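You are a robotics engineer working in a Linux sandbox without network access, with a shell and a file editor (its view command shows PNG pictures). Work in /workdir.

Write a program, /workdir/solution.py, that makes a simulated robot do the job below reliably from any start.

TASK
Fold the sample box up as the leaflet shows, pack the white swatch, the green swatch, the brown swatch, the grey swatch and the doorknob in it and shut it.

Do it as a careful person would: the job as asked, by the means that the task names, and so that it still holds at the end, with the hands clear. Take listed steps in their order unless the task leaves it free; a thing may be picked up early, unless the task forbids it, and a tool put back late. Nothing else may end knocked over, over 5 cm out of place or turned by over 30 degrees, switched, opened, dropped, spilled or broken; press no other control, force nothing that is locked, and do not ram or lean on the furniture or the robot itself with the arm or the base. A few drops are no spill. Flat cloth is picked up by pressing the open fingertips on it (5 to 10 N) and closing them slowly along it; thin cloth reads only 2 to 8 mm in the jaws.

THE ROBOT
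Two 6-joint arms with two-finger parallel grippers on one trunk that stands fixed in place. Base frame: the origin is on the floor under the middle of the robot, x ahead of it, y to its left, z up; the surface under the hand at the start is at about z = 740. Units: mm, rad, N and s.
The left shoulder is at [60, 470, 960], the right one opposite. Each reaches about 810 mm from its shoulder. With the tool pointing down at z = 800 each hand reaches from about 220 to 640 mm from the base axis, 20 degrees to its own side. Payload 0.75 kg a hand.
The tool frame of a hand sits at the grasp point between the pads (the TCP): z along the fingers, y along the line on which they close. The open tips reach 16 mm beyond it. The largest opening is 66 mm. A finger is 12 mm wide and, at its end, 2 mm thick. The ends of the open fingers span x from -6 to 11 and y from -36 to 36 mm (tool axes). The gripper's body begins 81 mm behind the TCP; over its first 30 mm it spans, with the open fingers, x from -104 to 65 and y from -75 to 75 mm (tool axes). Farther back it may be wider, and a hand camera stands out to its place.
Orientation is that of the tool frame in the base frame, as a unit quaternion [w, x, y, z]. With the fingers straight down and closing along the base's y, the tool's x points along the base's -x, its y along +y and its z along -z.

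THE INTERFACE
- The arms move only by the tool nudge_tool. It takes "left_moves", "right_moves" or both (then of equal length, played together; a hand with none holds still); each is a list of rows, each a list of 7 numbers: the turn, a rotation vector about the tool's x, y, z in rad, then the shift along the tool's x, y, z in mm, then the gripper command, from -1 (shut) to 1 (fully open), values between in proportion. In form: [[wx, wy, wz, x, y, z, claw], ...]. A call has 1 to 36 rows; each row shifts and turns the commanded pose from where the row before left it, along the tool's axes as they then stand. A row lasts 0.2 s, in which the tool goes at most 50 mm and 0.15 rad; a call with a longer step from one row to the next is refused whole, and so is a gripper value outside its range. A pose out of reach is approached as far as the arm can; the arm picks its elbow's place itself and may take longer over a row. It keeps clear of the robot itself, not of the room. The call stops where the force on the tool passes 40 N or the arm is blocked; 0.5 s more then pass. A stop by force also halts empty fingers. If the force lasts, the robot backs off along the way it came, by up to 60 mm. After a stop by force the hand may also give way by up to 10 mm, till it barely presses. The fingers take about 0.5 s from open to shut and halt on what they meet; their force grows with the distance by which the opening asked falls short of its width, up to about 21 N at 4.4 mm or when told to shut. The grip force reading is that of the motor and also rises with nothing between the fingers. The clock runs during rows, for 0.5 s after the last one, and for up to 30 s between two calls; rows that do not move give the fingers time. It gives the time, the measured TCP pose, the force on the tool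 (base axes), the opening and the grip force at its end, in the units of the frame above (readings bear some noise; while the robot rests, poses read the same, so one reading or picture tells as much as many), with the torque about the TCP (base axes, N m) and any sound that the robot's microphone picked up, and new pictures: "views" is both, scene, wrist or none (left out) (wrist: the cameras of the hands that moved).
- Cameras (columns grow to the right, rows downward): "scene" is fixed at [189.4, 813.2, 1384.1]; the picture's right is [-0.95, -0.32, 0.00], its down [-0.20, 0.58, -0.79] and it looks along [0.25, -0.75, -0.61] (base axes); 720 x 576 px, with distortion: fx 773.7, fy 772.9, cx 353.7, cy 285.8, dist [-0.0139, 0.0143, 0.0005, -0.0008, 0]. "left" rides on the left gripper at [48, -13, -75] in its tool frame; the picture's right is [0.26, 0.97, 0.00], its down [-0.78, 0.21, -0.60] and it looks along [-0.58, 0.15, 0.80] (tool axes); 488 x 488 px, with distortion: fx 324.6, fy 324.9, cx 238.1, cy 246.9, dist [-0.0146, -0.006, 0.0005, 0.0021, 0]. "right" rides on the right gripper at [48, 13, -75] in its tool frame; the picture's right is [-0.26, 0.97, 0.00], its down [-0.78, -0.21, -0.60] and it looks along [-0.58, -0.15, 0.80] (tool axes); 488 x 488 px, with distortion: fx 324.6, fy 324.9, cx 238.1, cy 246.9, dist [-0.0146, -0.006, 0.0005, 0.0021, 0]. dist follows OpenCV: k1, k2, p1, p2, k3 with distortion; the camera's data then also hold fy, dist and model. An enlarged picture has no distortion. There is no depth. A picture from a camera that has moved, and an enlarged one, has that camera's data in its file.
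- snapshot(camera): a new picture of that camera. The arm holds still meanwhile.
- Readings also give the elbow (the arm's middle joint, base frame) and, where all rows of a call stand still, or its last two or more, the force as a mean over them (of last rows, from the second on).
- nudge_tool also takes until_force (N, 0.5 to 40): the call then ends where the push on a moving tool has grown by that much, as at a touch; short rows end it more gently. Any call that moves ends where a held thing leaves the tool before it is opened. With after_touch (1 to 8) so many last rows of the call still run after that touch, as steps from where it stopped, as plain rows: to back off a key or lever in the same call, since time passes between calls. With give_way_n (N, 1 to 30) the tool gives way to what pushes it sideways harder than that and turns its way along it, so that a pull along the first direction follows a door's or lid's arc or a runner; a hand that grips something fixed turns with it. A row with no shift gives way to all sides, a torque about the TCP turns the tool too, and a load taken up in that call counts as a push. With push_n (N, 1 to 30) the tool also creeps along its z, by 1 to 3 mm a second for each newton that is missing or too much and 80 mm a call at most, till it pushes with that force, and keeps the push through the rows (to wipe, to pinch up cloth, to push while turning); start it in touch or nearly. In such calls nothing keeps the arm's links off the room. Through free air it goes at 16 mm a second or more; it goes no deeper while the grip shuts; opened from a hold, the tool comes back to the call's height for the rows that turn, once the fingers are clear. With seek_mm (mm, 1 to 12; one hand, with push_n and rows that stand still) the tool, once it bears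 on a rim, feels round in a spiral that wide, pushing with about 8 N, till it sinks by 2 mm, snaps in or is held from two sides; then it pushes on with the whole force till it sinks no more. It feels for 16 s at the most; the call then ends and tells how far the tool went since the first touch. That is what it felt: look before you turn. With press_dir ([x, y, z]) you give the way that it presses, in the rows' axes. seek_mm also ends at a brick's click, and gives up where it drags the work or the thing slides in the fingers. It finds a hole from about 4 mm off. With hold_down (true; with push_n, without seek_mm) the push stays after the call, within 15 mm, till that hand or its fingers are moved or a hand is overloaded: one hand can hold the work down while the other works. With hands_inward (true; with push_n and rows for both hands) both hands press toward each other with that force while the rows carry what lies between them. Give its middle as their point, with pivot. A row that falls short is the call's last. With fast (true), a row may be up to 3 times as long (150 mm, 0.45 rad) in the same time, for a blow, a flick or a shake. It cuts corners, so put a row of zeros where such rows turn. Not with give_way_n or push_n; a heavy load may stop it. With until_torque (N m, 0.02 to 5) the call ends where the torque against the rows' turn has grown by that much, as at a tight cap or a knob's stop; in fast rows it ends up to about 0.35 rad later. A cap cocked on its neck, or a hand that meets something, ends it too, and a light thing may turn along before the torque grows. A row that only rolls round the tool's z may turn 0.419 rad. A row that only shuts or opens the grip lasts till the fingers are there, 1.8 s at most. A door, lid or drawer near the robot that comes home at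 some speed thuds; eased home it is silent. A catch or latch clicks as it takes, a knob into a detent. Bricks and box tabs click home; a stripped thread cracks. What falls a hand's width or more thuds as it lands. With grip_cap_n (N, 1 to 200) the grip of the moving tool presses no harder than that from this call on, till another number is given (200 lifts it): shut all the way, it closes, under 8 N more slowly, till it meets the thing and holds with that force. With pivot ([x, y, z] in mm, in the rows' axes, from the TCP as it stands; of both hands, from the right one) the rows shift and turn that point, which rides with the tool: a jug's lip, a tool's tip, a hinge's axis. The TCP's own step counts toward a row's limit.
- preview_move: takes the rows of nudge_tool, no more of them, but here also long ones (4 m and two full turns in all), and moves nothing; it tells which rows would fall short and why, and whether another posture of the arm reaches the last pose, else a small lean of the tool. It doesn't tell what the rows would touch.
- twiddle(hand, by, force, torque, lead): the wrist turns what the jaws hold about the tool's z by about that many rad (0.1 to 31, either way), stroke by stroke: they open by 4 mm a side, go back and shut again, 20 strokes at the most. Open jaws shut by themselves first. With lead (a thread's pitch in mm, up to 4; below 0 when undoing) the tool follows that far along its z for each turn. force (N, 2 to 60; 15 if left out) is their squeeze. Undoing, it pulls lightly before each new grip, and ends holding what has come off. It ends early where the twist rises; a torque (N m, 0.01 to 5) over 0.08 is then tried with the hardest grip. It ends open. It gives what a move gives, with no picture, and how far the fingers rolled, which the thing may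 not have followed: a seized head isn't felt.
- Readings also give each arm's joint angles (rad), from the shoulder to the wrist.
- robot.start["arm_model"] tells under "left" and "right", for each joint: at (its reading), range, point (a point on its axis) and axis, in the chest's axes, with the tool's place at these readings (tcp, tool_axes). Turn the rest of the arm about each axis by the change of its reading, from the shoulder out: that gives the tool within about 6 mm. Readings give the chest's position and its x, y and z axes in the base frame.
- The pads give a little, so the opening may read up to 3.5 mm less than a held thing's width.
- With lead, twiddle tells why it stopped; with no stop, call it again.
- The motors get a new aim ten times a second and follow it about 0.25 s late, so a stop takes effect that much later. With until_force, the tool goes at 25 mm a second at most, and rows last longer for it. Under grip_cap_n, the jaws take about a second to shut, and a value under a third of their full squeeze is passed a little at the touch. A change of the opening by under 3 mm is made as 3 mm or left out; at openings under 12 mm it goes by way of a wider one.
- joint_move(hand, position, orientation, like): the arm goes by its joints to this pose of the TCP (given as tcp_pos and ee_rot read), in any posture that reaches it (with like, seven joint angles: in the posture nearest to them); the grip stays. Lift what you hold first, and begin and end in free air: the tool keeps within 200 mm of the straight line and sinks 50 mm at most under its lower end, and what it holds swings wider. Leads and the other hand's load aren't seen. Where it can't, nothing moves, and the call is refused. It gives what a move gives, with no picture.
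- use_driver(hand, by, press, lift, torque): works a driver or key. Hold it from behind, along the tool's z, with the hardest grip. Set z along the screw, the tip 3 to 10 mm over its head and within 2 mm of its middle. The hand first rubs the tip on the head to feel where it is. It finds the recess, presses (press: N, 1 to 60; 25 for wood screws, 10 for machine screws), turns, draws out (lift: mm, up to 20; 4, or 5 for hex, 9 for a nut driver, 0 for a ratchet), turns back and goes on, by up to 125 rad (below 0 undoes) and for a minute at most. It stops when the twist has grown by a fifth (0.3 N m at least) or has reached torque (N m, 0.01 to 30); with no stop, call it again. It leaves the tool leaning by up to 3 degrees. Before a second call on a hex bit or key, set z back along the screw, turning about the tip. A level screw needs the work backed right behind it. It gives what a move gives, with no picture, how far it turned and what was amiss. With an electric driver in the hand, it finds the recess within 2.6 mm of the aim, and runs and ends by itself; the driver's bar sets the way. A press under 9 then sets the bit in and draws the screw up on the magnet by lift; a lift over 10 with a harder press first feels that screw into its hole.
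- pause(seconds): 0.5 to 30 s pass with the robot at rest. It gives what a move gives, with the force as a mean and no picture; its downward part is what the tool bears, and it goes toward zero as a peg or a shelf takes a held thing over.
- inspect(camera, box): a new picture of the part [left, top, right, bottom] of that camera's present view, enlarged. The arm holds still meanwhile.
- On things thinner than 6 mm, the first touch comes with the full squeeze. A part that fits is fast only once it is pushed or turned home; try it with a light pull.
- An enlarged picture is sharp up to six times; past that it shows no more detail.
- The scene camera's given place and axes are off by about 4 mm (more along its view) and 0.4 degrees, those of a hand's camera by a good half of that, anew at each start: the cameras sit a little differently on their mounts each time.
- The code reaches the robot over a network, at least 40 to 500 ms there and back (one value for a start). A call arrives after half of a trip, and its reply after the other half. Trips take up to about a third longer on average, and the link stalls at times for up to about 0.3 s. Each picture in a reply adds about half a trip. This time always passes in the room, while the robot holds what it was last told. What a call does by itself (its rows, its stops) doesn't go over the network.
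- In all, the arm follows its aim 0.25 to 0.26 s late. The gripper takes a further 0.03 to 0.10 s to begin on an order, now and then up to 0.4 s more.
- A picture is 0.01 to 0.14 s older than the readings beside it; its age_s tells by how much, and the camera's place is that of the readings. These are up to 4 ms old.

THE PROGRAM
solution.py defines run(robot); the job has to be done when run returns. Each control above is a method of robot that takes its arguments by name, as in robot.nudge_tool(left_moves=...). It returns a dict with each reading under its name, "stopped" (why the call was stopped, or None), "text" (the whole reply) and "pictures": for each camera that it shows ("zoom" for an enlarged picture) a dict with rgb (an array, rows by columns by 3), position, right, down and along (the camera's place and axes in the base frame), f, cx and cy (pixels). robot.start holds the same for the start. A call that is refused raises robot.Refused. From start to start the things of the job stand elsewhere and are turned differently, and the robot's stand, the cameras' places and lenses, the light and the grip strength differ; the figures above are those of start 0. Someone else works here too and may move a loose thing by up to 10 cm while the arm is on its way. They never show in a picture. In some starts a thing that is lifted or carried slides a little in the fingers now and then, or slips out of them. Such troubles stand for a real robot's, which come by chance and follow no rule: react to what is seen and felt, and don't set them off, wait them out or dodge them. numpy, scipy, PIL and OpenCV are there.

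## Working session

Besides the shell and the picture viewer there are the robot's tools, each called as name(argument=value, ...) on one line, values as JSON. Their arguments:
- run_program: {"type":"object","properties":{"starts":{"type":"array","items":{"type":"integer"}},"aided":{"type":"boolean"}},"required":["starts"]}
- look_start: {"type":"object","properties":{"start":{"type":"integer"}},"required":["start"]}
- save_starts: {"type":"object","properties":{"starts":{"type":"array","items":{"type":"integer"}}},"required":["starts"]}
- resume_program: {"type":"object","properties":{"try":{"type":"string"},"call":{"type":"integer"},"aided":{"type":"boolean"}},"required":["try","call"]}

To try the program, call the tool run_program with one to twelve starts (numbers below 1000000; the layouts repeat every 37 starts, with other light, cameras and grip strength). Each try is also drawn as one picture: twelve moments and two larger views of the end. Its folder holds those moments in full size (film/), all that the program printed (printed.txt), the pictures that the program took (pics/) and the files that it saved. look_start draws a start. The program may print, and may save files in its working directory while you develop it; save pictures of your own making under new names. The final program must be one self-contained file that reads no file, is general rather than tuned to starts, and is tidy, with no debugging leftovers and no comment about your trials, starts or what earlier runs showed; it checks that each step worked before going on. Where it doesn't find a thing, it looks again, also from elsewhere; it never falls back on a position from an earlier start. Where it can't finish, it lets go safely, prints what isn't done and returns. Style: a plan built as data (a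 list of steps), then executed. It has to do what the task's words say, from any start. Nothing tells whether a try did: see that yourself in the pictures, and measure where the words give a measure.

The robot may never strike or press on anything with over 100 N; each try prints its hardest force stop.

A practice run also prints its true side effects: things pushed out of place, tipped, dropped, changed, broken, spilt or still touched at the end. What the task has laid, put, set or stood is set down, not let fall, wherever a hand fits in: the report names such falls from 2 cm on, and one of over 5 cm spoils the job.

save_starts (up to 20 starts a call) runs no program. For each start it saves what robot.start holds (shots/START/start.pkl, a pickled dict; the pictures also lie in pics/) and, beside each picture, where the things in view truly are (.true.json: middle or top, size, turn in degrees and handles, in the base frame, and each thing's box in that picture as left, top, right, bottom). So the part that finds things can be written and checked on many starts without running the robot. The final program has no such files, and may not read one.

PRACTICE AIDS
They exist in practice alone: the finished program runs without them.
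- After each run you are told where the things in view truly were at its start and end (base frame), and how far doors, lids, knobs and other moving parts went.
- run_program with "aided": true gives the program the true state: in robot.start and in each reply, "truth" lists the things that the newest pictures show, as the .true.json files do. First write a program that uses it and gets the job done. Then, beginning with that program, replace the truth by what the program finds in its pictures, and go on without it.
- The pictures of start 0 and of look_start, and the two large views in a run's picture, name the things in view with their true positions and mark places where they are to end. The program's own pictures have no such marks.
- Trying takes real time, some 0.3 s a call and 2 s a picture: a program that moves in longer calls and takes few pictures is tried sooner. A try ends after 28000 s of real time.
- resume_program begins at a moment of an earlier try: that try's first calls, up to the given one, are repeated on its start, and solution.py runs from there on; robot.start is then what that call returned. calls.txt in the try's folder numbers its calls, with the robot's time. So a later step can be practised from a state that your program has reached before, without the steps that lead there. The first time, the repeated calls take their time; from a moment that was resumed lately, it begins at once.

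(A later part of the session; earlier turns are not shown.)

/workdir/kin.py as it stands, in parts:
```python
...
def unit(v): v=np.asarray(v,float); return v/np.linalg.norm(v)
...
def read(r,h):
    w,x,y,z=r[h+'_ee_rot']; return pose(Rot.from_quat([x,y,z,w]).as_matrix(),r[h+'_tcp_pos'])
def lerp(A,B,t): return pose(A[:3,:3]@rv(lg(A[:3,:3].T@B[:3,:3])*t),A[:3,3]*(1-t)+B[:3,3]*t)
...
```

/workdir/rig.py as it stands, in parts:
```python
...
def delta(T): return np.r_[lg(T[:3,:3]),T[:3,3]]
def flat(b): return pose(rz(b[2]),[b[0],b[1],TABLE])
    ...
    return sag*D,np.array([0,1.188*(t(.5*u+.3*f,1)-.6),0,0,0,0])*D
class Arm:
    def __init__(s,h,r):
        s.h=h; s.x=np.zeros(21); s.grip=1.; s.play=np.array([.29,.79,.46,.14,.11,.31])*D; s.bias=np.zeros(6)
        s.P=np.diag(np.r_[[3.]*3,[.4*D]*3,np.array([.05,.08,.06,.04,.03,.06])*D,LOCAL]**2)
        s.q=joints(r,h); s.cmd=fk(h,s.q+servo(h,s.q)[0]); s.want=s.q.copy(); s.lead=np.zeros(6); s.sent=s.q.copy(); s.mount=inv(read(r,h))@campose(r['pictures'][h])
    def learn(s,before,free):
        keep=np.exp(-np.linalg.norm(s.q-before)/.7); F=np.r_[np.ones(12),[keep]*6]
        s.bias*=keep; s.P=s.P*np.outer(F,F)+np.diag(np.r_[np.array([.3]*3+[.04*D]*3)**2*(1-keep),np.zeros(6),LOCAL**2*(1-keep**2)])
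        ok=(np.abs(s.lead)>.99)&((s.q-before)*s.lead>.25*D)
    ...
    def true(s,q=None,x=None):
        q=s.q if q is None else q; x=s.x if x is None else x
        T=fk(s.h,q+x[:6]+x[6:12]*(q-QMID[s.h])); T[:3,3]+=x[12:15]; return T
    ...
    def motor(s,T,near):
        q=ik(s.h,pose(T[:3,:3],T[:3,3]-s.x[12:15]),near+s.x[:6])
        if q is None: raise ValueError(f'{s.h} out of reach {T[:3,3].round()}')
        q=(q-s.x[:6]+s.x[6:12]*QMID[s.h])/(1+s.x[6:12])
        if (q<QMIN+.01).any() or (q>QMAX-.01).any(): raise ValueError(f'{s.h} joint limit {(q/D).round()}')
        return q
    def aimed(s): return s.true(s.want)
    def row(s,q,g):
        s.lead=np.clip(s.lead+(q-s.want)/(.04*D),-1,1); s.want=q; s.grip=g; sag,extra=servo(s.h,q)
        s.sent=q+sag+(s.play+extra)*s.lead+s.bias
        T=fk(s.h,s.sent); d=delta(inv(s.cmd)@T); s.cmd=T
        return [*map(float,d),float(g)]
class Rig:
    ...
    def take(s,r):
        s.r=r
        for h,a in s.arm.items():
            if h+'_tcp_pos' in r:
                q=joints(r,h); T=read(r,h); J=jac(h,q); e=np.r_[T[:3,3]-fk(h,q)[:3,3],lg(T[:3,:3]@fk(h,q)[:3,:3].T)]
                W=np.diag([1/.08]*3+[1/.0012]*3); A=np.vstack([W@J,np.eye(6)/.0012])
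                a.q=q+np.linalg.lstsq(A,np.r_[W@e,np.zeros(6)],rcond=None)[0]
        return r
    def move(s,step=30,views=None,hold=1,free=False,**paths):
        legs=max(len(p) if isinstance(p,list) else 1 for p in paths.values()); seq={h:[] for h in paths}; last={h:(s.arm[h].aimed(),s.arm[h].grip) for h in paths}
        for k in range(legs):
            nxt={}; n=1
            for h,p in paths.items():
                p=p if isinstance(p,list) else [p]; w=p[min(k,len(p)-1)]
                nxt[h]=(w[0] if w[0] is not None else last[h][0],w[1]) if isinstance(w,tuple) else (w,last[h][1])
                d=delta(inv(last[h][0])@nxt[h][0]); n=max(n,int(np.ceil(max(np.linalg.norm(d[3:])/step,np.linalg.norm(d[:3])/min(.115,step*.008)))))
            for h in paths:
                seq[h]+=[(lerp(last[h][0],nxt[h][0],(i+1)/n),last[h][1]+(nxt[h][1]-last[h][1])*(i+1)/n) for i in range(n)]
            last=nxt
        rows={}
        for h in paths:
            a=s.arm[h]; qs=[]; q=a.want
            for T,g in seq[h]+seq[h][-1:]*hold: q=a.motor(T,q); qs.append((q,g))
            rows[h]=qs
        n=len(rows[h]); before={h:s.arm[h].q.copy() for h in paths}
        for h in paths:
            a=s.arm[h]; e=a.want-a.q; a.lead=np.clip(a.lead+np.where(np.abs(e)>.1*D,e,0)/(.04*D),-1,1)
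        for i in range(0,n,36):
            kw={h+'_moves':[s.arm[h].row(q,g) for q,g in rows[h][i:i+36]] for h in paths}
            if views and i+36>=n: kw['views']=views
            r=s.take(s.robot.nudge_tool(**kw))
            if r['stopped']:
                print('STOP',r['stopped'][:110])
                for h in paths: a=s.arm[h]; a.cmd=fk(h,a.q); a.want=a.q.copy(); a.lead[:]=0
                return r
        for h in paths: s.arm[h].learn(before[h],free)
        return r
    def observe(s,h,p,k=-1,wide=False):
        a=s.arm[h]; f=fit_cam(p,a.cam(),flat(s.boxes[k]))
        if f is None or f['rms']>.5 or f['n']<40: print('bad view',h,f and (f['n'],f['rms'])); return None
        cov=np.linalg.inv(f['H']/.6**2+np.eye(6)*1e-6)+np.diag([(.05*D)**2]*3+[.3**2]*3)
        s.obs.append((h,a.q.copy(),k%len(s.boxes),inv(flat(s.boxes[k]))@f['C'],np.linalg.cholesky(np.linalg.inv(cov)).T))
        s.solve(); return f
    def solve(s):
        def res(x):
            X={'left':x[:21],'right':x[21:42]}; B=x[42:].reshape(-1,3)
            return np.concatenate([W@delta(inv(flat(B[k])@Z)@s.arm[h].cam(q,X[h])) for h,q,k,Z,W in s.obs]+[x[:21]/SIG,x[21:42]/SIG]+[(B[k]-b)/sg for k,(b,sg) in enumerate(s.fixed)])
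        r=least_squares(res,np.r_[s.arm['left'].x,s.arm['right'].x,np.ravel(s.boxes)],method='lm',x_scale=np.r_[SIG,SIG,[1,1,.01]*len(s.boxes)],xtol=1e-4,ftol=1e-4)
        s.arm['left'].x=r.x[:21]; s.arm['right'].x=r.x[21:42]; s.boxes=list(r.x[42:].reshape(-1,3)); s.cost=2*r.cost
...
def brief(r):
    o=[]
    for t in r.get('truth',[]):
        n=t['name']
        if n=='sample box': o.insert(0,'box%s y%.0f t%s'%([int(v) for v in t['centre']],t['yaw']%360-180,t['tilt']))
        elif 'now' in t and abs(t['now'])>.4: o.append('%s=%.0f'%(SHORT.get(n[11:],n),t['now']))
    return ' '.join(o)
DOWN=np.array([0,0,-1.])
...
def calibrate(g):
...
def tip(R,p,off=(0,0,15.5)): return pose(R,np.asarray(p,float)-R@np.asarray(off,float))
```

run_program(starts=[0], aided=true)

```text
start 0: the program ran to its end; ended at 86 s after 31 calls; force stops 0; side effects: sample box is still touched; picture: runs/009_start0/film.png
truly, at the start (base frame, mm): sample box middle [403.0, 48.0, 741.0], turned 162.0 degrees; white swatch middle [587.0, 275.0, 749.0], turned 50.0 degrees; sample box inside top [402.0, 47.0, 743.0], turned 162.0 degrees; green swatch middle [374.0, 354.0, 749.0], turned -99.0 degrees; brown swatch middle [550.0, 411.0, 749.0], turned 48.0 degrees; grey swatch middle [320.0, -428.0, 749.0], turned -66.0 degrees; doorknob middle [465.0, -490.0, 751.0], turned -36.0 degrees; sample box back wall middle [367.0, -63.0, 741.0], turned to -0.0 degrees (shut 90.0, open 0.0); sample box right front ear middle [313.0, 200.0, 741.0], turned to -0.0 degrees (shut 90.0, open 0.0); sample box lid middle [333.0, -170.0, 741.0], turned to 0.0 degrees (shut 90.0, open 0.0); sample box right side middle [277.0, 89.0, 741.0], turned to 0.0 degrees (shut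 90.0, open 0.0); sample box right back ear middle [241.0, -23.0, 741.0], turned to 0.0 degrees (shut 90.0, open 0.0); sample box right lid wing middle [216.0, -136.0, 741.0], turned to 0.0 degrees (shut 90.0, open 0.0); sample box front wall middle [439.0, 160.0, 741.0], turned to -0.0 degrees (shut 90.0, open 0.0); sample box wall top middle [447.0, 187.0, 741.0], turned to -0.0 degrees (shut 90.0, open 0.0); sample box inner wall middle [456.0, 214.0, 741.0], turned to -0.0 degrees (shut 90.0, open 0.0)
truly, at the end (base frame, mm): sample box middle [406.0, 55.0, 741.0], turned 162.0 degrees; white swatch middle [587.0, 275.0, 749.0], turned 50.0 degrees; sample box inside top [406.0, 53.0, 743.0], turned 162.0 degrees; green swatch middle [374.0, 354.0, 749.0], turned -99.0 degrees; brown swatch middle [550.0, 411.0, 749.0], turned 48.0 degrees; sample box back wall middle [370.0, -57.0, 741.0], turned to 0.0 degrees (shut 90.0, open 0.0); sample box inner wall middle [460.0, 220.0, 742.0], turned to -0.0 degrees (shut 90.0, open 0.0); sample box wall top middle [452.0, 193.0, 742.0], turned to 0.0 degrees (shut 90.0, open 0.0); sample box front wall middle [443.0, 166.0, 742.0], turned to -0.0 degrees (shut 90.0, open 0.0); sample box left back ear middle [495.0, -97.0, 742.0], turned to 0.0 degrees (shut 90.0, open 0.0); sample box right back ear middle [245.0, -15.0, 742.0], turned to 0.0 degrees (shut 90.0, open 0.0); sample box left side middle [532.0, 13.0, 742.0], turned to 0.0 degrees (shut 90.0, open 0.0); sample box right side middle [281.0, 96.0, 742.0], turned to 0.0 degrees (shut 90.0, open 0.0); sample box lid middle [335.0, -163.0, 741.0], turned to -0.0 degrees (shut 90.0, open 0.0); sample box right front ear middle [317.0, 207.0, 742.0], turned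 to 0.0 degrees (shut 90.0, open 0.0); sample box left front ear middle [568.0, 125.0, 742.0], turned to -0.0 degrees (shut 90.0, open 0.0)
truly, parts that move: sample box back wall turns from 90 (shut) to 0 (open) degrees: -0 at the start, -0 to -0 on the way, 0 at the end; sample box right front ear turns from 90 (shut) to 0 (open) degrees: -0 at the start, -0 to -0 on the way, 0 at the end; sample box lid turns from 90 (shut) to 0 (open) degrees: 0 at the start, 0 to 0 on the way, -0 at the end; sample box right side turns from 90 (shut) to 0 (open) degrees: 0 at the start, 0 to 0 on the way, 0 at the end; sample box right back ear turns from 90 (shut) to 0 (open) degrees: 0 at the start, 0 to 0 on the way, 0 at the end; sample box right lid wing turns from 90 (shut) to 0 (open) degrees: 0 at the start, 0 to 0 on the way, 0 at the end; sample box front wall turns from 90 (shut) to 0 (open) degrees: -0 at the start, -0 to -0 on the way, -0 at the end; sample box wall top turns from 90 (shut) to 0 (open) degrees: -0 at the start, -0 to -0 on the way, 0 at the end
left [-0.1  0.   0.5  0.2 -1.2 -0.9] [1.9 1.3 2.4] [0.3 0.8 0.5 0.1 0.1 0.3]
right [-0.2 -0.9  1.1  1.9 -2.1  1.4] [-0.1  1.8  1.3] [0.3 0.8 0.5 0.1 0.1 0.3]
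cost 36.2
h L [-186.3  239.7  222.6] [ 3. -2.  1.] R [  1.  -59.6  15.7] box[403, 48, 741] y-18 t0
hold L [-186.3  239.8  222.6] [ 2. -1. -0.] R [  2.7 -55.1  10.7] box[405, 52, 741] y-18 t0
above L [  2.  210.5  20.5] [1. 0. 3.] R [  2.7 -54.5  10.7] box[405, 52, 741] y-18 t0
above L [  0.5 206.8   8.1] [-5.  1.  3.] R [  2.6 -54.1  10.6] box[405, 53, 741] y-18 t0
down L [  2.  206.4  -0.2] [-8.  2.  3.] R [  2.6 -54.   10.6] box[406, 53, 741] y-18 t0
(0, 202, 0) L [  2.2 202.    2.5] [ 6. -1. -5.] R [  2.6 -53.8  10.7] box[406, 53, 741] y-18 t0
(0, 199, 0) L [  2.1 198.7   1.3] [-4.  2.  3.] R [  2.6 -53.8  10.7] box[406, 53, 741] y-18 t0
(0, 197, 0) L [  2.  198.6   1.3] [-8.  5.  3.] R [  2.5 -53.6  10.6] box[406, 53, 741] y-18 t0
(0, 196.5, 3) L [  0.5 195.8   5.2] [ 7. -2. -5.] R [  2.6 -53.5  10.7] box[406, 53, 741] y-18 t0
(0, 196, 7) L [  0.4 195.8   8.6] [ 6. -2. -6.] R [  2.6 -53.4  10.7] box[406, 53, 741] y-18 t0
(0, 195, 14) L [  1.1 195.   15.6] [ 7. -2. -6.] R [  2.6 -53.3  10.8] box[406, 53, 741] y-18 t0
(0, 190, 20) L [  2.2 190.6  23.5] [ 2.  0. -4.] R [  2.6 -53.2  10.8] box[406, 53, 741] y-18 t0
(0, 175, 26) L [  3.4 175.3  29. ] [ 1.  1. -5.] R [  2.6 -53.1  10.8] box[406, 53, 741] y-18 t0
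(0, 150, 30) L [  4.4 148.9  34.8] [ 1.  0. -3.] R [  2.9 -52.9  10.7] box[406, 54, 741] y-18 t0
(0, 120, 30) L [  2.1 120.1  32.3] [-8.  5.  3.] R [  2.8 -52.8  10.7] box[406, 54, 741] y-18 t0
(0, 100, 30) L [  2.1 100.5  32. ] [-8.  5.  3.] R [  2.9 -52.6  10.7] box[406, 54, 741] y-18 t0
(0, 120, 35) L [  1.7 120.   38. ] [ 8. -6. -5.] R [  2.8 -52.5  10.7] box[406, 54, 741] y-18 t0
(0, 220, 35) L [  1.  221.5  37. ] [ 4. -2. -3.] R [  2.7 -52.1  10.8] box[406, 54, 741] y-18 t0
pause L [  0.7 222.5  37.3] [ 6. -2. -3.] R [  2.7 -51.9  10.8] box[406, 55, 741] y-18 t0
```

```bash
cd /workdir
python3 - <<'E'
s=open('rig.py').read()
a=s.index('    def move('); b=s.index('    def observe(')
s=s[:a]+'''    def move(s,step=30,views=None,hold=1,free=False,**paths):
        paths={h:[w if isinstance(w,W) else W(w) for w in (p if isinstance(p,list) else [p])] for h,p in paths.items()}
        seq={h:[] for h in paths}; last={h:W(s.arm[h].goal(),s.arm[h].grip,s.arm[h].force) for h in paths}
        for k in range(max(map(len,paths.values()))):
            nxt={}; n=1
            for h,p in paths.items():
                w=p[min(k,len(p)-1)]; nxt[h]=W(last[h].T if w.T is None else w.T,last[h].grip if w.grip is None else w.grip,w.force); st=w.step or step
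                d=delta(inv(last[h].T)@nxt[h].T); n=max(n,w.rows,int(np.ceil(max(np.linalg.norm(d[3:])/st,np.linalg.norm(d[:3])/min(.115,st*.01)))))
            for h in paths:
                A,B=last[h],nxt[h]
                seq[h]+=[W(lerp(A.T,B.T,t),A.grip+(B.grip-A.grip)*t,A.force+(B.force-A.force)*t) for t in np.arange(1,n+1)/n]
            last=nxt
        rows={}
        for h in paths:
            a=s.arm[h]; rows[h]=[]; q=a.at
            for w in seq[h]+seq[h][-1:]*hold: q=a.motor(w.T,q); rows[h].append((q,w.grip,w.force))
        n=len(rows[h]); before={h:s.arm[h].q.copy() for h in paths}
        for h in paths:
            a=s.arm[h]; e=a.want-a.q; a.lead=np.clip(a.lead+np.where(np.abs(e)>.1*D,e,0)/(.04*D),-1,1)
        for i in range(0,n,36):
            kw={h+'_moves':[s.arm[h].row(*x) for x in rows[h][i:i+36]] for h in paths}
            if views and i+36>=n: kw['views']=views
            r=s.take(s.robot.nudge_tool(**kw))
            if r['stopped']:
                print('STOP',r['stopped'][:110])
                for h in paths: a=s.arm[h]; a.cmd=fk(h,a.q); a.want=a.q.copy(); a.at=a.q.copy(); a.lead[:]=0; a.force=np.zeros(3)
                return r
        for h in paths: s.arm[h].learn(before[h],free)
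        return r
    def press(s,h,force,**kw):
        a=s.arm[h]; a.at=a.q.copy(); return s.move(**{h:W(None,None,force,rows=3)},**kw)
'''+s[b:]
s=s.replace("""    def row(s,q,g):
""","""    def goal(s): return s.true(s.at)
    def row(s,q,g,force):
        s.at=q; s.force=force; J=jac(s.h,q); q=q+(J[:3].T@force+J[3:].T@np.cross(fk(s.h,q)[:3,2]*15.5,force))/KP
""")
s=s.replace("s.want=s.q.copy(); s.lead=np.zeros(6); s.sent","s.want=s.q.copy(); s.at=s.q.copy(); s.force=np.zeros(3); s.lead=np.zeros(6); s.sent")
s=s.replace("class Arm:","""KP=np.array([110,280,300,80,80,20.])*1000
class W:
    def __init__(s,T,grip=None,force=(0,0,0),step=None,rows=1): s.T,s.grip,s.force,s.step,s.rows=T,grip,np.array(force,float),step,rows
class Arm:""")
s=s.replace("    def solve(s):","""    def relocate(s,h,p):
        s.boxes.append(s.boxes[-1].copy()); return s.observe(h,p)
    def solve(s):""")
s=s.replace("np.eye(6)*1e-6)","np.diag([1/.05**2]*3+[1/15.**2]*3))")
open('rig.py','w').write(s)
E
cat > solution.py <<'E'
import sys; sys.path.insert(0,'/workdir')
from rig import *
import pickle
np.set_printoptions(precision=1,suppress=True,linewidth=200)
def run(robot):
    g=Rig(robot); calibrate(g); B=flat(g.boxes[0]); L,R=g.arm['left'],g.arm['right']
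    FT=np.array([0,0,15.5])
    def P(z,x,p,off=FT): return B@tip(aim(z,x),p,off)
    def rep(n,off,r=None):
        r=r or g.r
        print(n,'L',tf(inv(B)@L.true(),off),np.round(r['left_ft_force']),'R',tf(inv(B)@R.true(),FT),brief(r))
    hz=unit((tf(B,[0,-60,0])-SHOULDER['right'])*[1,1,0])@B[:3,:3]*.5+DOWN; hx=-hz*[1,1,0]
    g.move(right=[P(hz,hx,[0,-60,80]),P(hz,hx,[0,-60,25])],free=True); g.move(right=P(hz,hx,[0,-60,15]),step=5,free=True); rep('h',FT)
    g.move(right=P(hz,hx,[0,-60,8]),step=3); rep('hold',FT)
    g.press('right',[0,0,-15]); rep('hold',FT); print(g.r['right_ft_force'])
    z=[0,-.6,-1]; x=[-1,0,0]; o=np.array([0,33.5,15.5])
    r=g.move(left=[P(z,x,[0,220,80],o)],free=True,views='wrist'); g.relocate('left',r['pictures']['left']); print(g.boxes[-1]-g.boxes[0]); B=flat(g.boxes[-1])
    g.move(left=P(z,x,[0,210,20],o),free=True); rep('above',o)
    g.move(left=P(z,x,[0,207,8],o),step=4,free=True); rep('above',o)
    g.move(left=P(z,x,[0,205,-2],o),step=4,hold=2,views='both'); rep('down',o)
    z0=tf(inv(B)@L.true(),o)[2]
    for p in [(0,202,-.5),(0,199,-.5),(0,197,-.5),(0,196.5,2),(0,196,5),(0,195.5,9),(0,195,14),(0,190,20),(0,175,26),(0,150,30),(0,120,30),(0,100,30),(0,120,35),(0,220,35)]:
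        g.move(left=P(z,x,np.add(p,[0,0,z0]),o),step=2,hold=1,views='wrist'); rep(p,o)
    rep('pause',o,g.take(robot.nudge_tool(left_moves=[[0,0,0,0,0,0,1]]*30,views='both')))
E
```

```text
(no output)
```

run_program(starts=[0], aided=true)

```text
start 0: the program ran to its end; ended at 98 s after 35 calls; force stops 0; side effects: sample box is still touched; picture: runs/010_start0/film.png
truly, at the start (base frame, mm): sample box middle [403.0, 48.0, 741.0], turned 162.0 degrees; white swatch middle [587.0, 275.0, 749.0], turned 50.0 degrees; sample box inside top [402.0, 47.0, 743.0], turned 162.0 degrees; green swatch middle [374.0, 354.0, 749.0], turned -99.0 degrees; brown swatch middle [550.0, 411.0, 749.0], turned 48.0 degrees; grey swatch middle [320.0, -428.0, 749.0], turned -66.0 degrees; doorknob middle [465.0, -490.0, 751.0], turned -36.0 degrees; sample box back wall middle [367.0, -63.0, 741.0], turned to -0.0 degrees (shut 90.0, open 0.0); sample box right front ear middle [313.0, 200.0, 741.0], turned to -0.0 degrees (shut 90.0, open 0.0); sample box lid middle [333.0, -170.0, 741.0], turned to 0.0 degrees (shut 90.0, open 0.0); sample box right side middle [277.0, 89.0, 741.0], turned to 0.0 degrees (shut 90.0, open 0.0); sample box right back ear middle [241.0, -23.0, 741.0], turned to 0.0 degrees (shut 90.0, open 0.0); sample box right lid wing middle [216.0, -136.0, 741.0], turned to 0.0 degrees (shut 90.0, open 0.0); sample box front wall middle [439.0, 160.0, 741.0], turned to -0.0 degrees (shut 90.0, open 0.0); sample box wall top middle [447.0, 187.0, 741.0], turned to -0.0 degrees (shut 90.0, open 0.0); sample box inner wall middle [456.0, 214.0, 741.0], turned to -0.0 degrees (shut 90.0, open 0.0)
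truly, at the end (base frame, mm): sample box middle [402.0, 48.0, 741.0], turned 162.0 degrees; white swatch middle [587.0, 275.0, 749.0], turned 50.0 degrees; sample box inside top [402.0, 46.0, 743.0], turned 162.0 degrees; green swatch middle [374.0, 354.0, 749.0], turned -99.0 degrees; brown swatch middle [550.0, 411.0, 749.0], turned 48.0 degrees; sample box back wall middle [367.0, -64.0, 741.0], turned to 0.0 degrees (shut 90.0, open 0.0); sample box inner wall middle [456.0, 214.0, 742.0], turned to -0.0 degrees (shut 90.0, open 0.0); sample box wall top middle [447.0, 187.0, 741.0], turned to 0.0 degrees (shut 90.0, open 0.0); sample box front wall middle [438.0, 160.0, 742.0], turned to -0.0 degrees (shut 90.0, open 0.0); sample box right back ear middle [241.0, -23.0, 742.0], turned to 0.0 degrees (shut 90.0, open 0.0); sample box left back ear middle [493.0, -103.0, 742.0], turned to 0.0 degrees (shut 90.0, open 0.0); sample box right side middle [277.0, 88.0, 741.0], turned to 0.0 degrees (shut 90.0, open 0.0); sample box left side middle [528.0, 8.0, 742.0], turned to 0.0 degrees (shut 90.0, open 0.0); sample box lid middle [333.0, -170.0, 741.0], turned to -0.0 degrees (shut 90.0, open 0.0); sample box left front ear middle [564.0, 120.0, 742.0], turned to 0.0 degrees (shut 90.0, open 0.0); sample box right front ear middle [313.0, 200.0, 742.0], turned to 0.0 degrees (shut 90.0, open 0.0)
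truly, parts that move: sample box back wall turns from 90 (shut) to 0 (open) degrees: -0 at the start, -0 to -0 on the way, 0 at the end; sample box right front ear turns from 90 (shut) to 0 (open) degrees: -0 at the start, -0 to -0 on the way, 0 at the end; sample box lid turns from 90 (shut) to 0 (open) degrees: 0 at the start, 0 to 0 on the way, -0 at the end; sample box right side turns from 90 (shut) to 0 (open) degrees: 0 at the start, 0 to 0 on the way, 0 at the end; sample box right back ear turns from 90 (shut) to 0 (open) degrees: 0 at the start, 0 to 0 on the way, 0 at the end; sample box right lid wing turns from 90 (shut) to 0 (open) degrees: 0 at the start, 0 to 0 on the way, 0 at the end; sample box front wall turns from 90 (shut) to 0 (open) degrees: -0 at the start, -0 to -0 on the way, -0 at the end; sample box wall top turns from 90 (shut) to 0 (open) degrees: -0 at the start, -0 to -0 on the way, 0 at the end
left [-0.1  0.   0.6  0.2 -1.2 -0.8] [2.  1.4 2.2] [0.3 0.8 0.5 0.1 0.1 0.3]
right [-0.2 -0.8  0.9  1.9 -2.   1.4] [-0.3  1.9  1. ] [0.3 0.8 0.5 0.1 0.1 0.3]
cost 39.8
h L [-185.9  238.8  223.5] [ 2. -2.  1.] R [  2.2 -60.3  15.7] box[403, 48, 741] y-18 t0
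hold L [-186.1  239.1  223.5] [ 2. -1.  0.] R [  0.3 -58.8  10.3] box[403, 48, 741] y-18 t0
hold L [-186.1  239.1  223.5] [ 3.  0. -0.] R [  0.3 -59.5  10. ] box[403, 48, 741] y-18 t0
[2.4, 1.4, 16.9]
[-0.  -0.4  0. ]
above L [ -0.2 209.8  21.1] [ 1. -0.  4.] R [ -0.2 -59.    9.9] box[403, 48, 741] y-18 t0
above L [  1.2 207.3   8.9] [-5.  3.  3.] R [ -0.2 -59.    9.9] box[403, 48, 741] y-18 t0
down L [ -0.3 205.2  -1. ] [-8.  4.  6.] R [ -0.2 -59.1   9.9] box[403, 48, 741] y-18 t0
(0, 202, -0.5) L [  0.7 205.1  -0.8] [ 4.  1. -2.] R [ -0.2 -59.1   9.9] box[403, 48, 741] y-18 t0
(0, 199, -0.5) L [  0.7 204.3  -1. ] [3. 2. 1.] R [ -0.2 -59.1   9.9] box[403, 48, 741] y-18 t0
(0, 197, -0.5) L [  1.6 202.7  -1.1] [5. 3. 2.] R [ -0.2 -59.1   9.9] box[403, 48, 741] y-18 t0
(0, 196.5, 2) L [  0.2 197.9   1.7] [ 9. -2. -5.] R [ -0.2 -59.1   9.9] box[403, 48, 741] y-18 t0
(0, 196, 5) L [ -0.3 196.2   3.9] [ 2. -0. -6.] R [ -0.2 -59.1   9.9] box[403, 48, 741] y-18 t0
(0, 195.5, 9) L [  1.1 195.6   9. ] [ 5. -2. -6.] R [ -0.2 -59.1   9.9] box[403, 48, 741] y-18 t0
(0, 195, 14) L [ -0.1 195.   13.2] [ 6. -2. -6.] R [ -0.2 -59.1   9.9] box[403, 48, 741] y-18 t0
(0, 190, 20) L [  0.4 190.7  19.3] [-1.  1. -5.] R [ -0.3 -59.1   9.9] box[403, 48, 741] y-18 t0
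(0, 175, 26) L [  0.5 175.3  25.4] [ 1.  0. -6.] R [ -0.3 -59.1   9.9] box[403, 48, 741] y-18 t0
(0, 150, 30) L [  0.4 150.2  30.6] [ 2.  1. -4.] R [ -0.3 -59.1   9.9] box[403, 48, 741] y-18 t0
(0, 120, 30) L [ -0.4 120.3  28.2] [-7.  5.  3.] R [ -0.3 -59.1   9.9] box[402, 48, 741] y-18 t0
(0, 100, 30) L [ -0.3 100.4  28.5] [-8.  6.  2.] R [ -0.3 -59.1   9.9] box[402, 48, 741] y-18 t0
(0, 120, 35) L [ -0.5 120.7  33. ] [ 6. -5. -5.] R [ -0.3 -59.1   9.9] box[402, 48, 741] y-18 t0
(0, 220, 35) L [  1.6 219.7  33.4] [ 6. -2. -4.] R [ -0.3 -59.1   9.9] box[402, 48, 741] y-18 t0
pause L [  1.6 220.1  34.4] [ 5. -2. -4.] R [ -0.3 -59.1   9.9] box[402, 48, 741] y-18 t0
```

```bash
cd /workdir && ls && cat kin.py && cat vis.py
```

```text
__pycache__
cal1.pkl
cal1.py
cal2.pkl
cal2.py
cal3.py
cal4.py
cal5.py
fr.py
fr2.py
fr3.py
fr4.py
fr5.py
fv.py
geo.py
kin.py
lay.py
mont.py
pics
rect.py
rig.py
rig0.py
runs
shots
solution.py
start0
vis.py
import numpy as np, cv2
from scipy.spatial.transform import Rotation as Rot
TABLE=740.
SHOULDER={'left':np.array([60.,470,960]),'right':np.array([60.,-470,960])}
SIGN={'left':np.array([-1,1,1,-1,1,-1.]),'right':np.ones(6)}
UP,FORE,HAND,BEND=305.86,300.,199.74,0.196
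QMIN=np.array([-3.054,-1.815,0.035,-3.054,-1.8326,-3.054]); QMAX=np.array([3.054,1.2217,3.1067,3.054,2.199,3.054])
def rz(a): c,s=np.cos(a),np.sin(a); return np.array([[c,-s,0],[s,c,0],[0,0,1.]])
def ry(a): c,s=np.cos(a),np.sin(a); return np.array([[c,0,s],[0,1.,0],[-s,0,c]])
def rx(a): c,s=np.cos(a),np.sin(a); return np.array([[1.,0,0],[0,c,-s],[0,s,c]])
def rv(w): return cv2.Rodrigues(np.asarray(w,float))[0]
def lg(R): return Rot.from_matrix(R).as_rotvec()
def unit(v): v=np.asarray(v,float); return v/np.linalg.norm(v)
def pose(R=np.eye(3),p=(0,0,0)):
    T=np.eye(4); T[:3,:3]=R; T[:3,3]=p; return T
def inv(T): return pose(T[:3,:3].T,-T[:3,:3].T@T[:3,3])
def tf(T,P): return np.asarray(P,float)@T[:3,:3].T+T[:3,3]
def chain(h,q):
    A=rz(q[0]); e=SHOULDER[h]+A@ry(q[1]+BEND)[:,2]*UP
    B=A@ry(q[1]+q[2]); w=e+B[:,2]*FORE
    C=B@rz(q[3]); R=C@ry(q[4])@rz(q[5])
    pts=np.array([SHOULDER[h],SHOULDER[h],e,w,w,w]); ax=np.array([[0,0,1.],A[:,1],A[:,1],B[:,2],C[:,1],R[:,2]])
    return pose(R,w+R[:,2]*HAND),pts,ax
def fk(h,q): return chain(h,q)[0]
def jac(h,q):
    T,p,a=chain(h,q); return np.vstack([np.cross(a,T[:3,3]-p).T,a.T])
def ik(h,T,near=None):
    R=T[:3,:3]; w=T[:3,3]-R[:,2]*HAND-SHOULDER[h]
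    a=np.arctan2(w[1],w[0]); r=np.hypot(w[0],w[1]); d=np.hypot(r,w[2])
    if d>UP+FORE-0.5: return None
    el=np.arctan2(r,w[2])
    t1=el-np.arccos((UP**2+d*d-FORE**2)/(2*UP*d)); t2=el+np.arccos((FORE**2+d*d-UP**2)/(2*FORE*d))
    M=(rz(a)@ry(t2)).T@R
    q5=np.arccos(np.clip(M[2,2],-1,1)); q4=np.arctan2(M[1,2],M[0,2]); q6=np.arctan2(M[2,1],-M[2,0])
    wr=lambda x:(x+np.pi)%(2*np.pi)-np.pi
    c=[np.array([a,t1-BEND,t2-t1+BEND,q4,q5,q6]),np.array([a,t1-BEND,t2-t1+BEND,wr(q4+np.pi),-q5,wr(q6+np.pi)])]
    if near is None: return c[0]
    return min(c,key=lambda q:np.abs(q-near).sum())
def joints(r,h): return np.delete(np.array(r[h+'_joint angles']),2)*SIGN[h]
def read(r,h):
    w,x,y,z=r[h+'_ee_rot']; return pose(Rot.from_quat([x,y,z,w]).as_matrix(),r[h+'_tcp_pos'])
def lerp(A,B,t): return pose(A[:3,:3]@rv(lg(A[:3,:3].T@B[:3,:3])*t),A[:3,3]*(1-t)+B[:3,3]*t)
def aim(z,x):
    z=unit(z); x=unit(np.asarray(x,float)-z*np.dot(x,z)); return np.column_stack([x,np.cross(z,x),z])
def campose(p): return pose(np.column_stack([p['right'],p['down'],p['along']]),p['position'])
def project(p,C,P):
    X=tf(inv(C),P); z=np.maximum(X[...,2],1e-3); x=X[...,0]/z; y=X[...,1]/z
    if 'dist' in p:
        k1,k2,p1,p2,_=p['dist']; r=np.minimum(x*x+y*y,3); g=1+k1*r+k2*r*r
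        x,y=x*g+2*p1*x*y+p2*(r+2*x*x),y*g+p1*(r+2*y*y)+2*p2*x*y
    return np.stack([x*p['f']+p['cx'],y*p.get('fy',p['f'])+p['cy']],-1)
from kin import *
HALF=[(0,199.6),(42,199.6),(44,202.7),(74,202.7),(76,199.6),(100.8,199.6),(103.8,142.8),(109.7,142.8),(109.7,149.3),(145.6,149.3),(155.5,129.5),(155.5,88.2),(157.5,88.2),
(157.5,-88.2),(155.5,-88.2),(155.5,-127),(146,-147),(110,-147),(110,-149.5),(122.7,-158.3),(135.3,-176.2),(144.5,-195),(144.5,-293),(102,-308),(102,-315.3),(96,-315.3),(85,-358),(0,-358)]
def outline(half=None):
    h=np.array(HALF if half is None else half,float); return np.vstack([h,(h*[-1,1])[-2:0:-1]])
def samples(poly,step=5.,minlen=10):
    P=[];N=[];I=[]
    for i,(a,b) in enumerate(zip(poly,np.roll(poly,-1,0))):
        L=np.linalg.norm(b-a)
        if L<minlen: continue
        d=(b-a)/L; k=max(1,int((L-4)/step))
        for t in (np.arange(k)+.5)/k: P.append(a+d*(2+t*(L-4))); N.append([-d[1],d[0]]); I.append(i)
    return np.array(P),np.array(N),np.array(I)
def redness(p):
    a=cv2.GaussianBlur(p['rgb'].astype('f4'),(0,0),0.8)
    return (a[...,0]-a[...,1])/(a.sum(-1)+20)
def grab(im,xy): return cv2.remap(im,xy[...,0].astype('f4'),xy[...,1].astype('f4'),cv2.INTER_LINEAR,borderMode=cv2.BORDER_CONSTANT,borderValue=np.nan)
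def edges(im,xy,n,rng):
    t=np.arange(-rng-6,rng+6.01,0.5); v=grab(im,xy[:,None]+n[:,None]*t[None,:,None])
    k=12
    ins=(v[:,:-2*k]+v[:,3:-2*k+3]+v[:,6:-2*k+6])/3; out=(v[:,2*k:]+v[:,2*k-3:-3]+v[:,2*k-6:-6])/3
    g=v[:,k-2:-k-2]-v[:,k+2:-k+2]
    sc=np.where((ins>0.018)&(out<-0.018),g,0); sc=np.nan_to_num(sc)
    tt=t[k:-k]; j=np.argmax(sc*(1-0.4*np.abs(tt)/rng),1); i=np.arange(len(xy))
    jj=np.clip(j[:,None]+np.arange(-3,4),0,len(tt)-1); w=np.nan_to_num(g[i[:,None],jj]); w=np.maximum(w-0.5*w.max(1,keepdims=True),0)+1e-9
    return (tt[jj]*w).sum(1)/w.sum(1), sc[i,j]>0.015
def fit_cam(p,C,B,half=None):
    im=redness(p); P2,N2,I=samples(outline(half)); N=np.c_[N2,0*N2[:,0]]
    C=inv(B)@C
    for rng in [45,45,30,20,12,8,5,3,3,2]:
        facing=((C[:2,3]-P2)*N2).sum(1)>0
        P=np.c_[P2,np.where(facing,0,3.)]
        xy=project(p,C,P); d=project(p,C,P+np.c_[N2[:,1],-N2[:,0],0*N2[:,0]])-xy; n=np.c_[-d[:,1],d[:,0]]; n/=np.linalg.norm(n,axis=1,keepdims=True)+1e-9
        n*=np.sign(((project(p,C,P+N)-xy)*n).sum(1))[:,None]
        e,ok=edges(im,xy,n,rng); ok&=tf(inv(C),P)[:,2]>30
        if ok.sum()<15: return None
        J=np.stack([((project(p,C@pose(rv(x[:3]*1e-4),x[3:]*.01),P)-xy)*n).sum(1) for x in np.eye(6)],1)/([1e-4]*3+[.01]*3)
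        x=np.zeros(6); prior=np.diag([1/.05**2]*3+[1/15.**2]*3)*(rng/3)**2*(1 if rng>4 else .05)
        for it in range(6):
            w=ok/(1+((e-J@x)/(rng/4))**2); H=J.T@(J*w[:,None]); x=np.linalg.solve(H+prior,J.T@(w*e))
        C=C@pose(rv(x[:3]),x[3:])
    res=e-J@x
    return dict(P=P[ok],q=(xy+n*e[:,None])[ok],nn=n[ok],C=B@C,n=ok.sum(),rms=np.sqrt((res[ok]**2).mean()),H=H,res=res,ok=ok,I=I,xy=xy,mm=res/np.maximum(((project(p,C,P+N)-project(p,C,P))*n).sum(1),1e-3))
```

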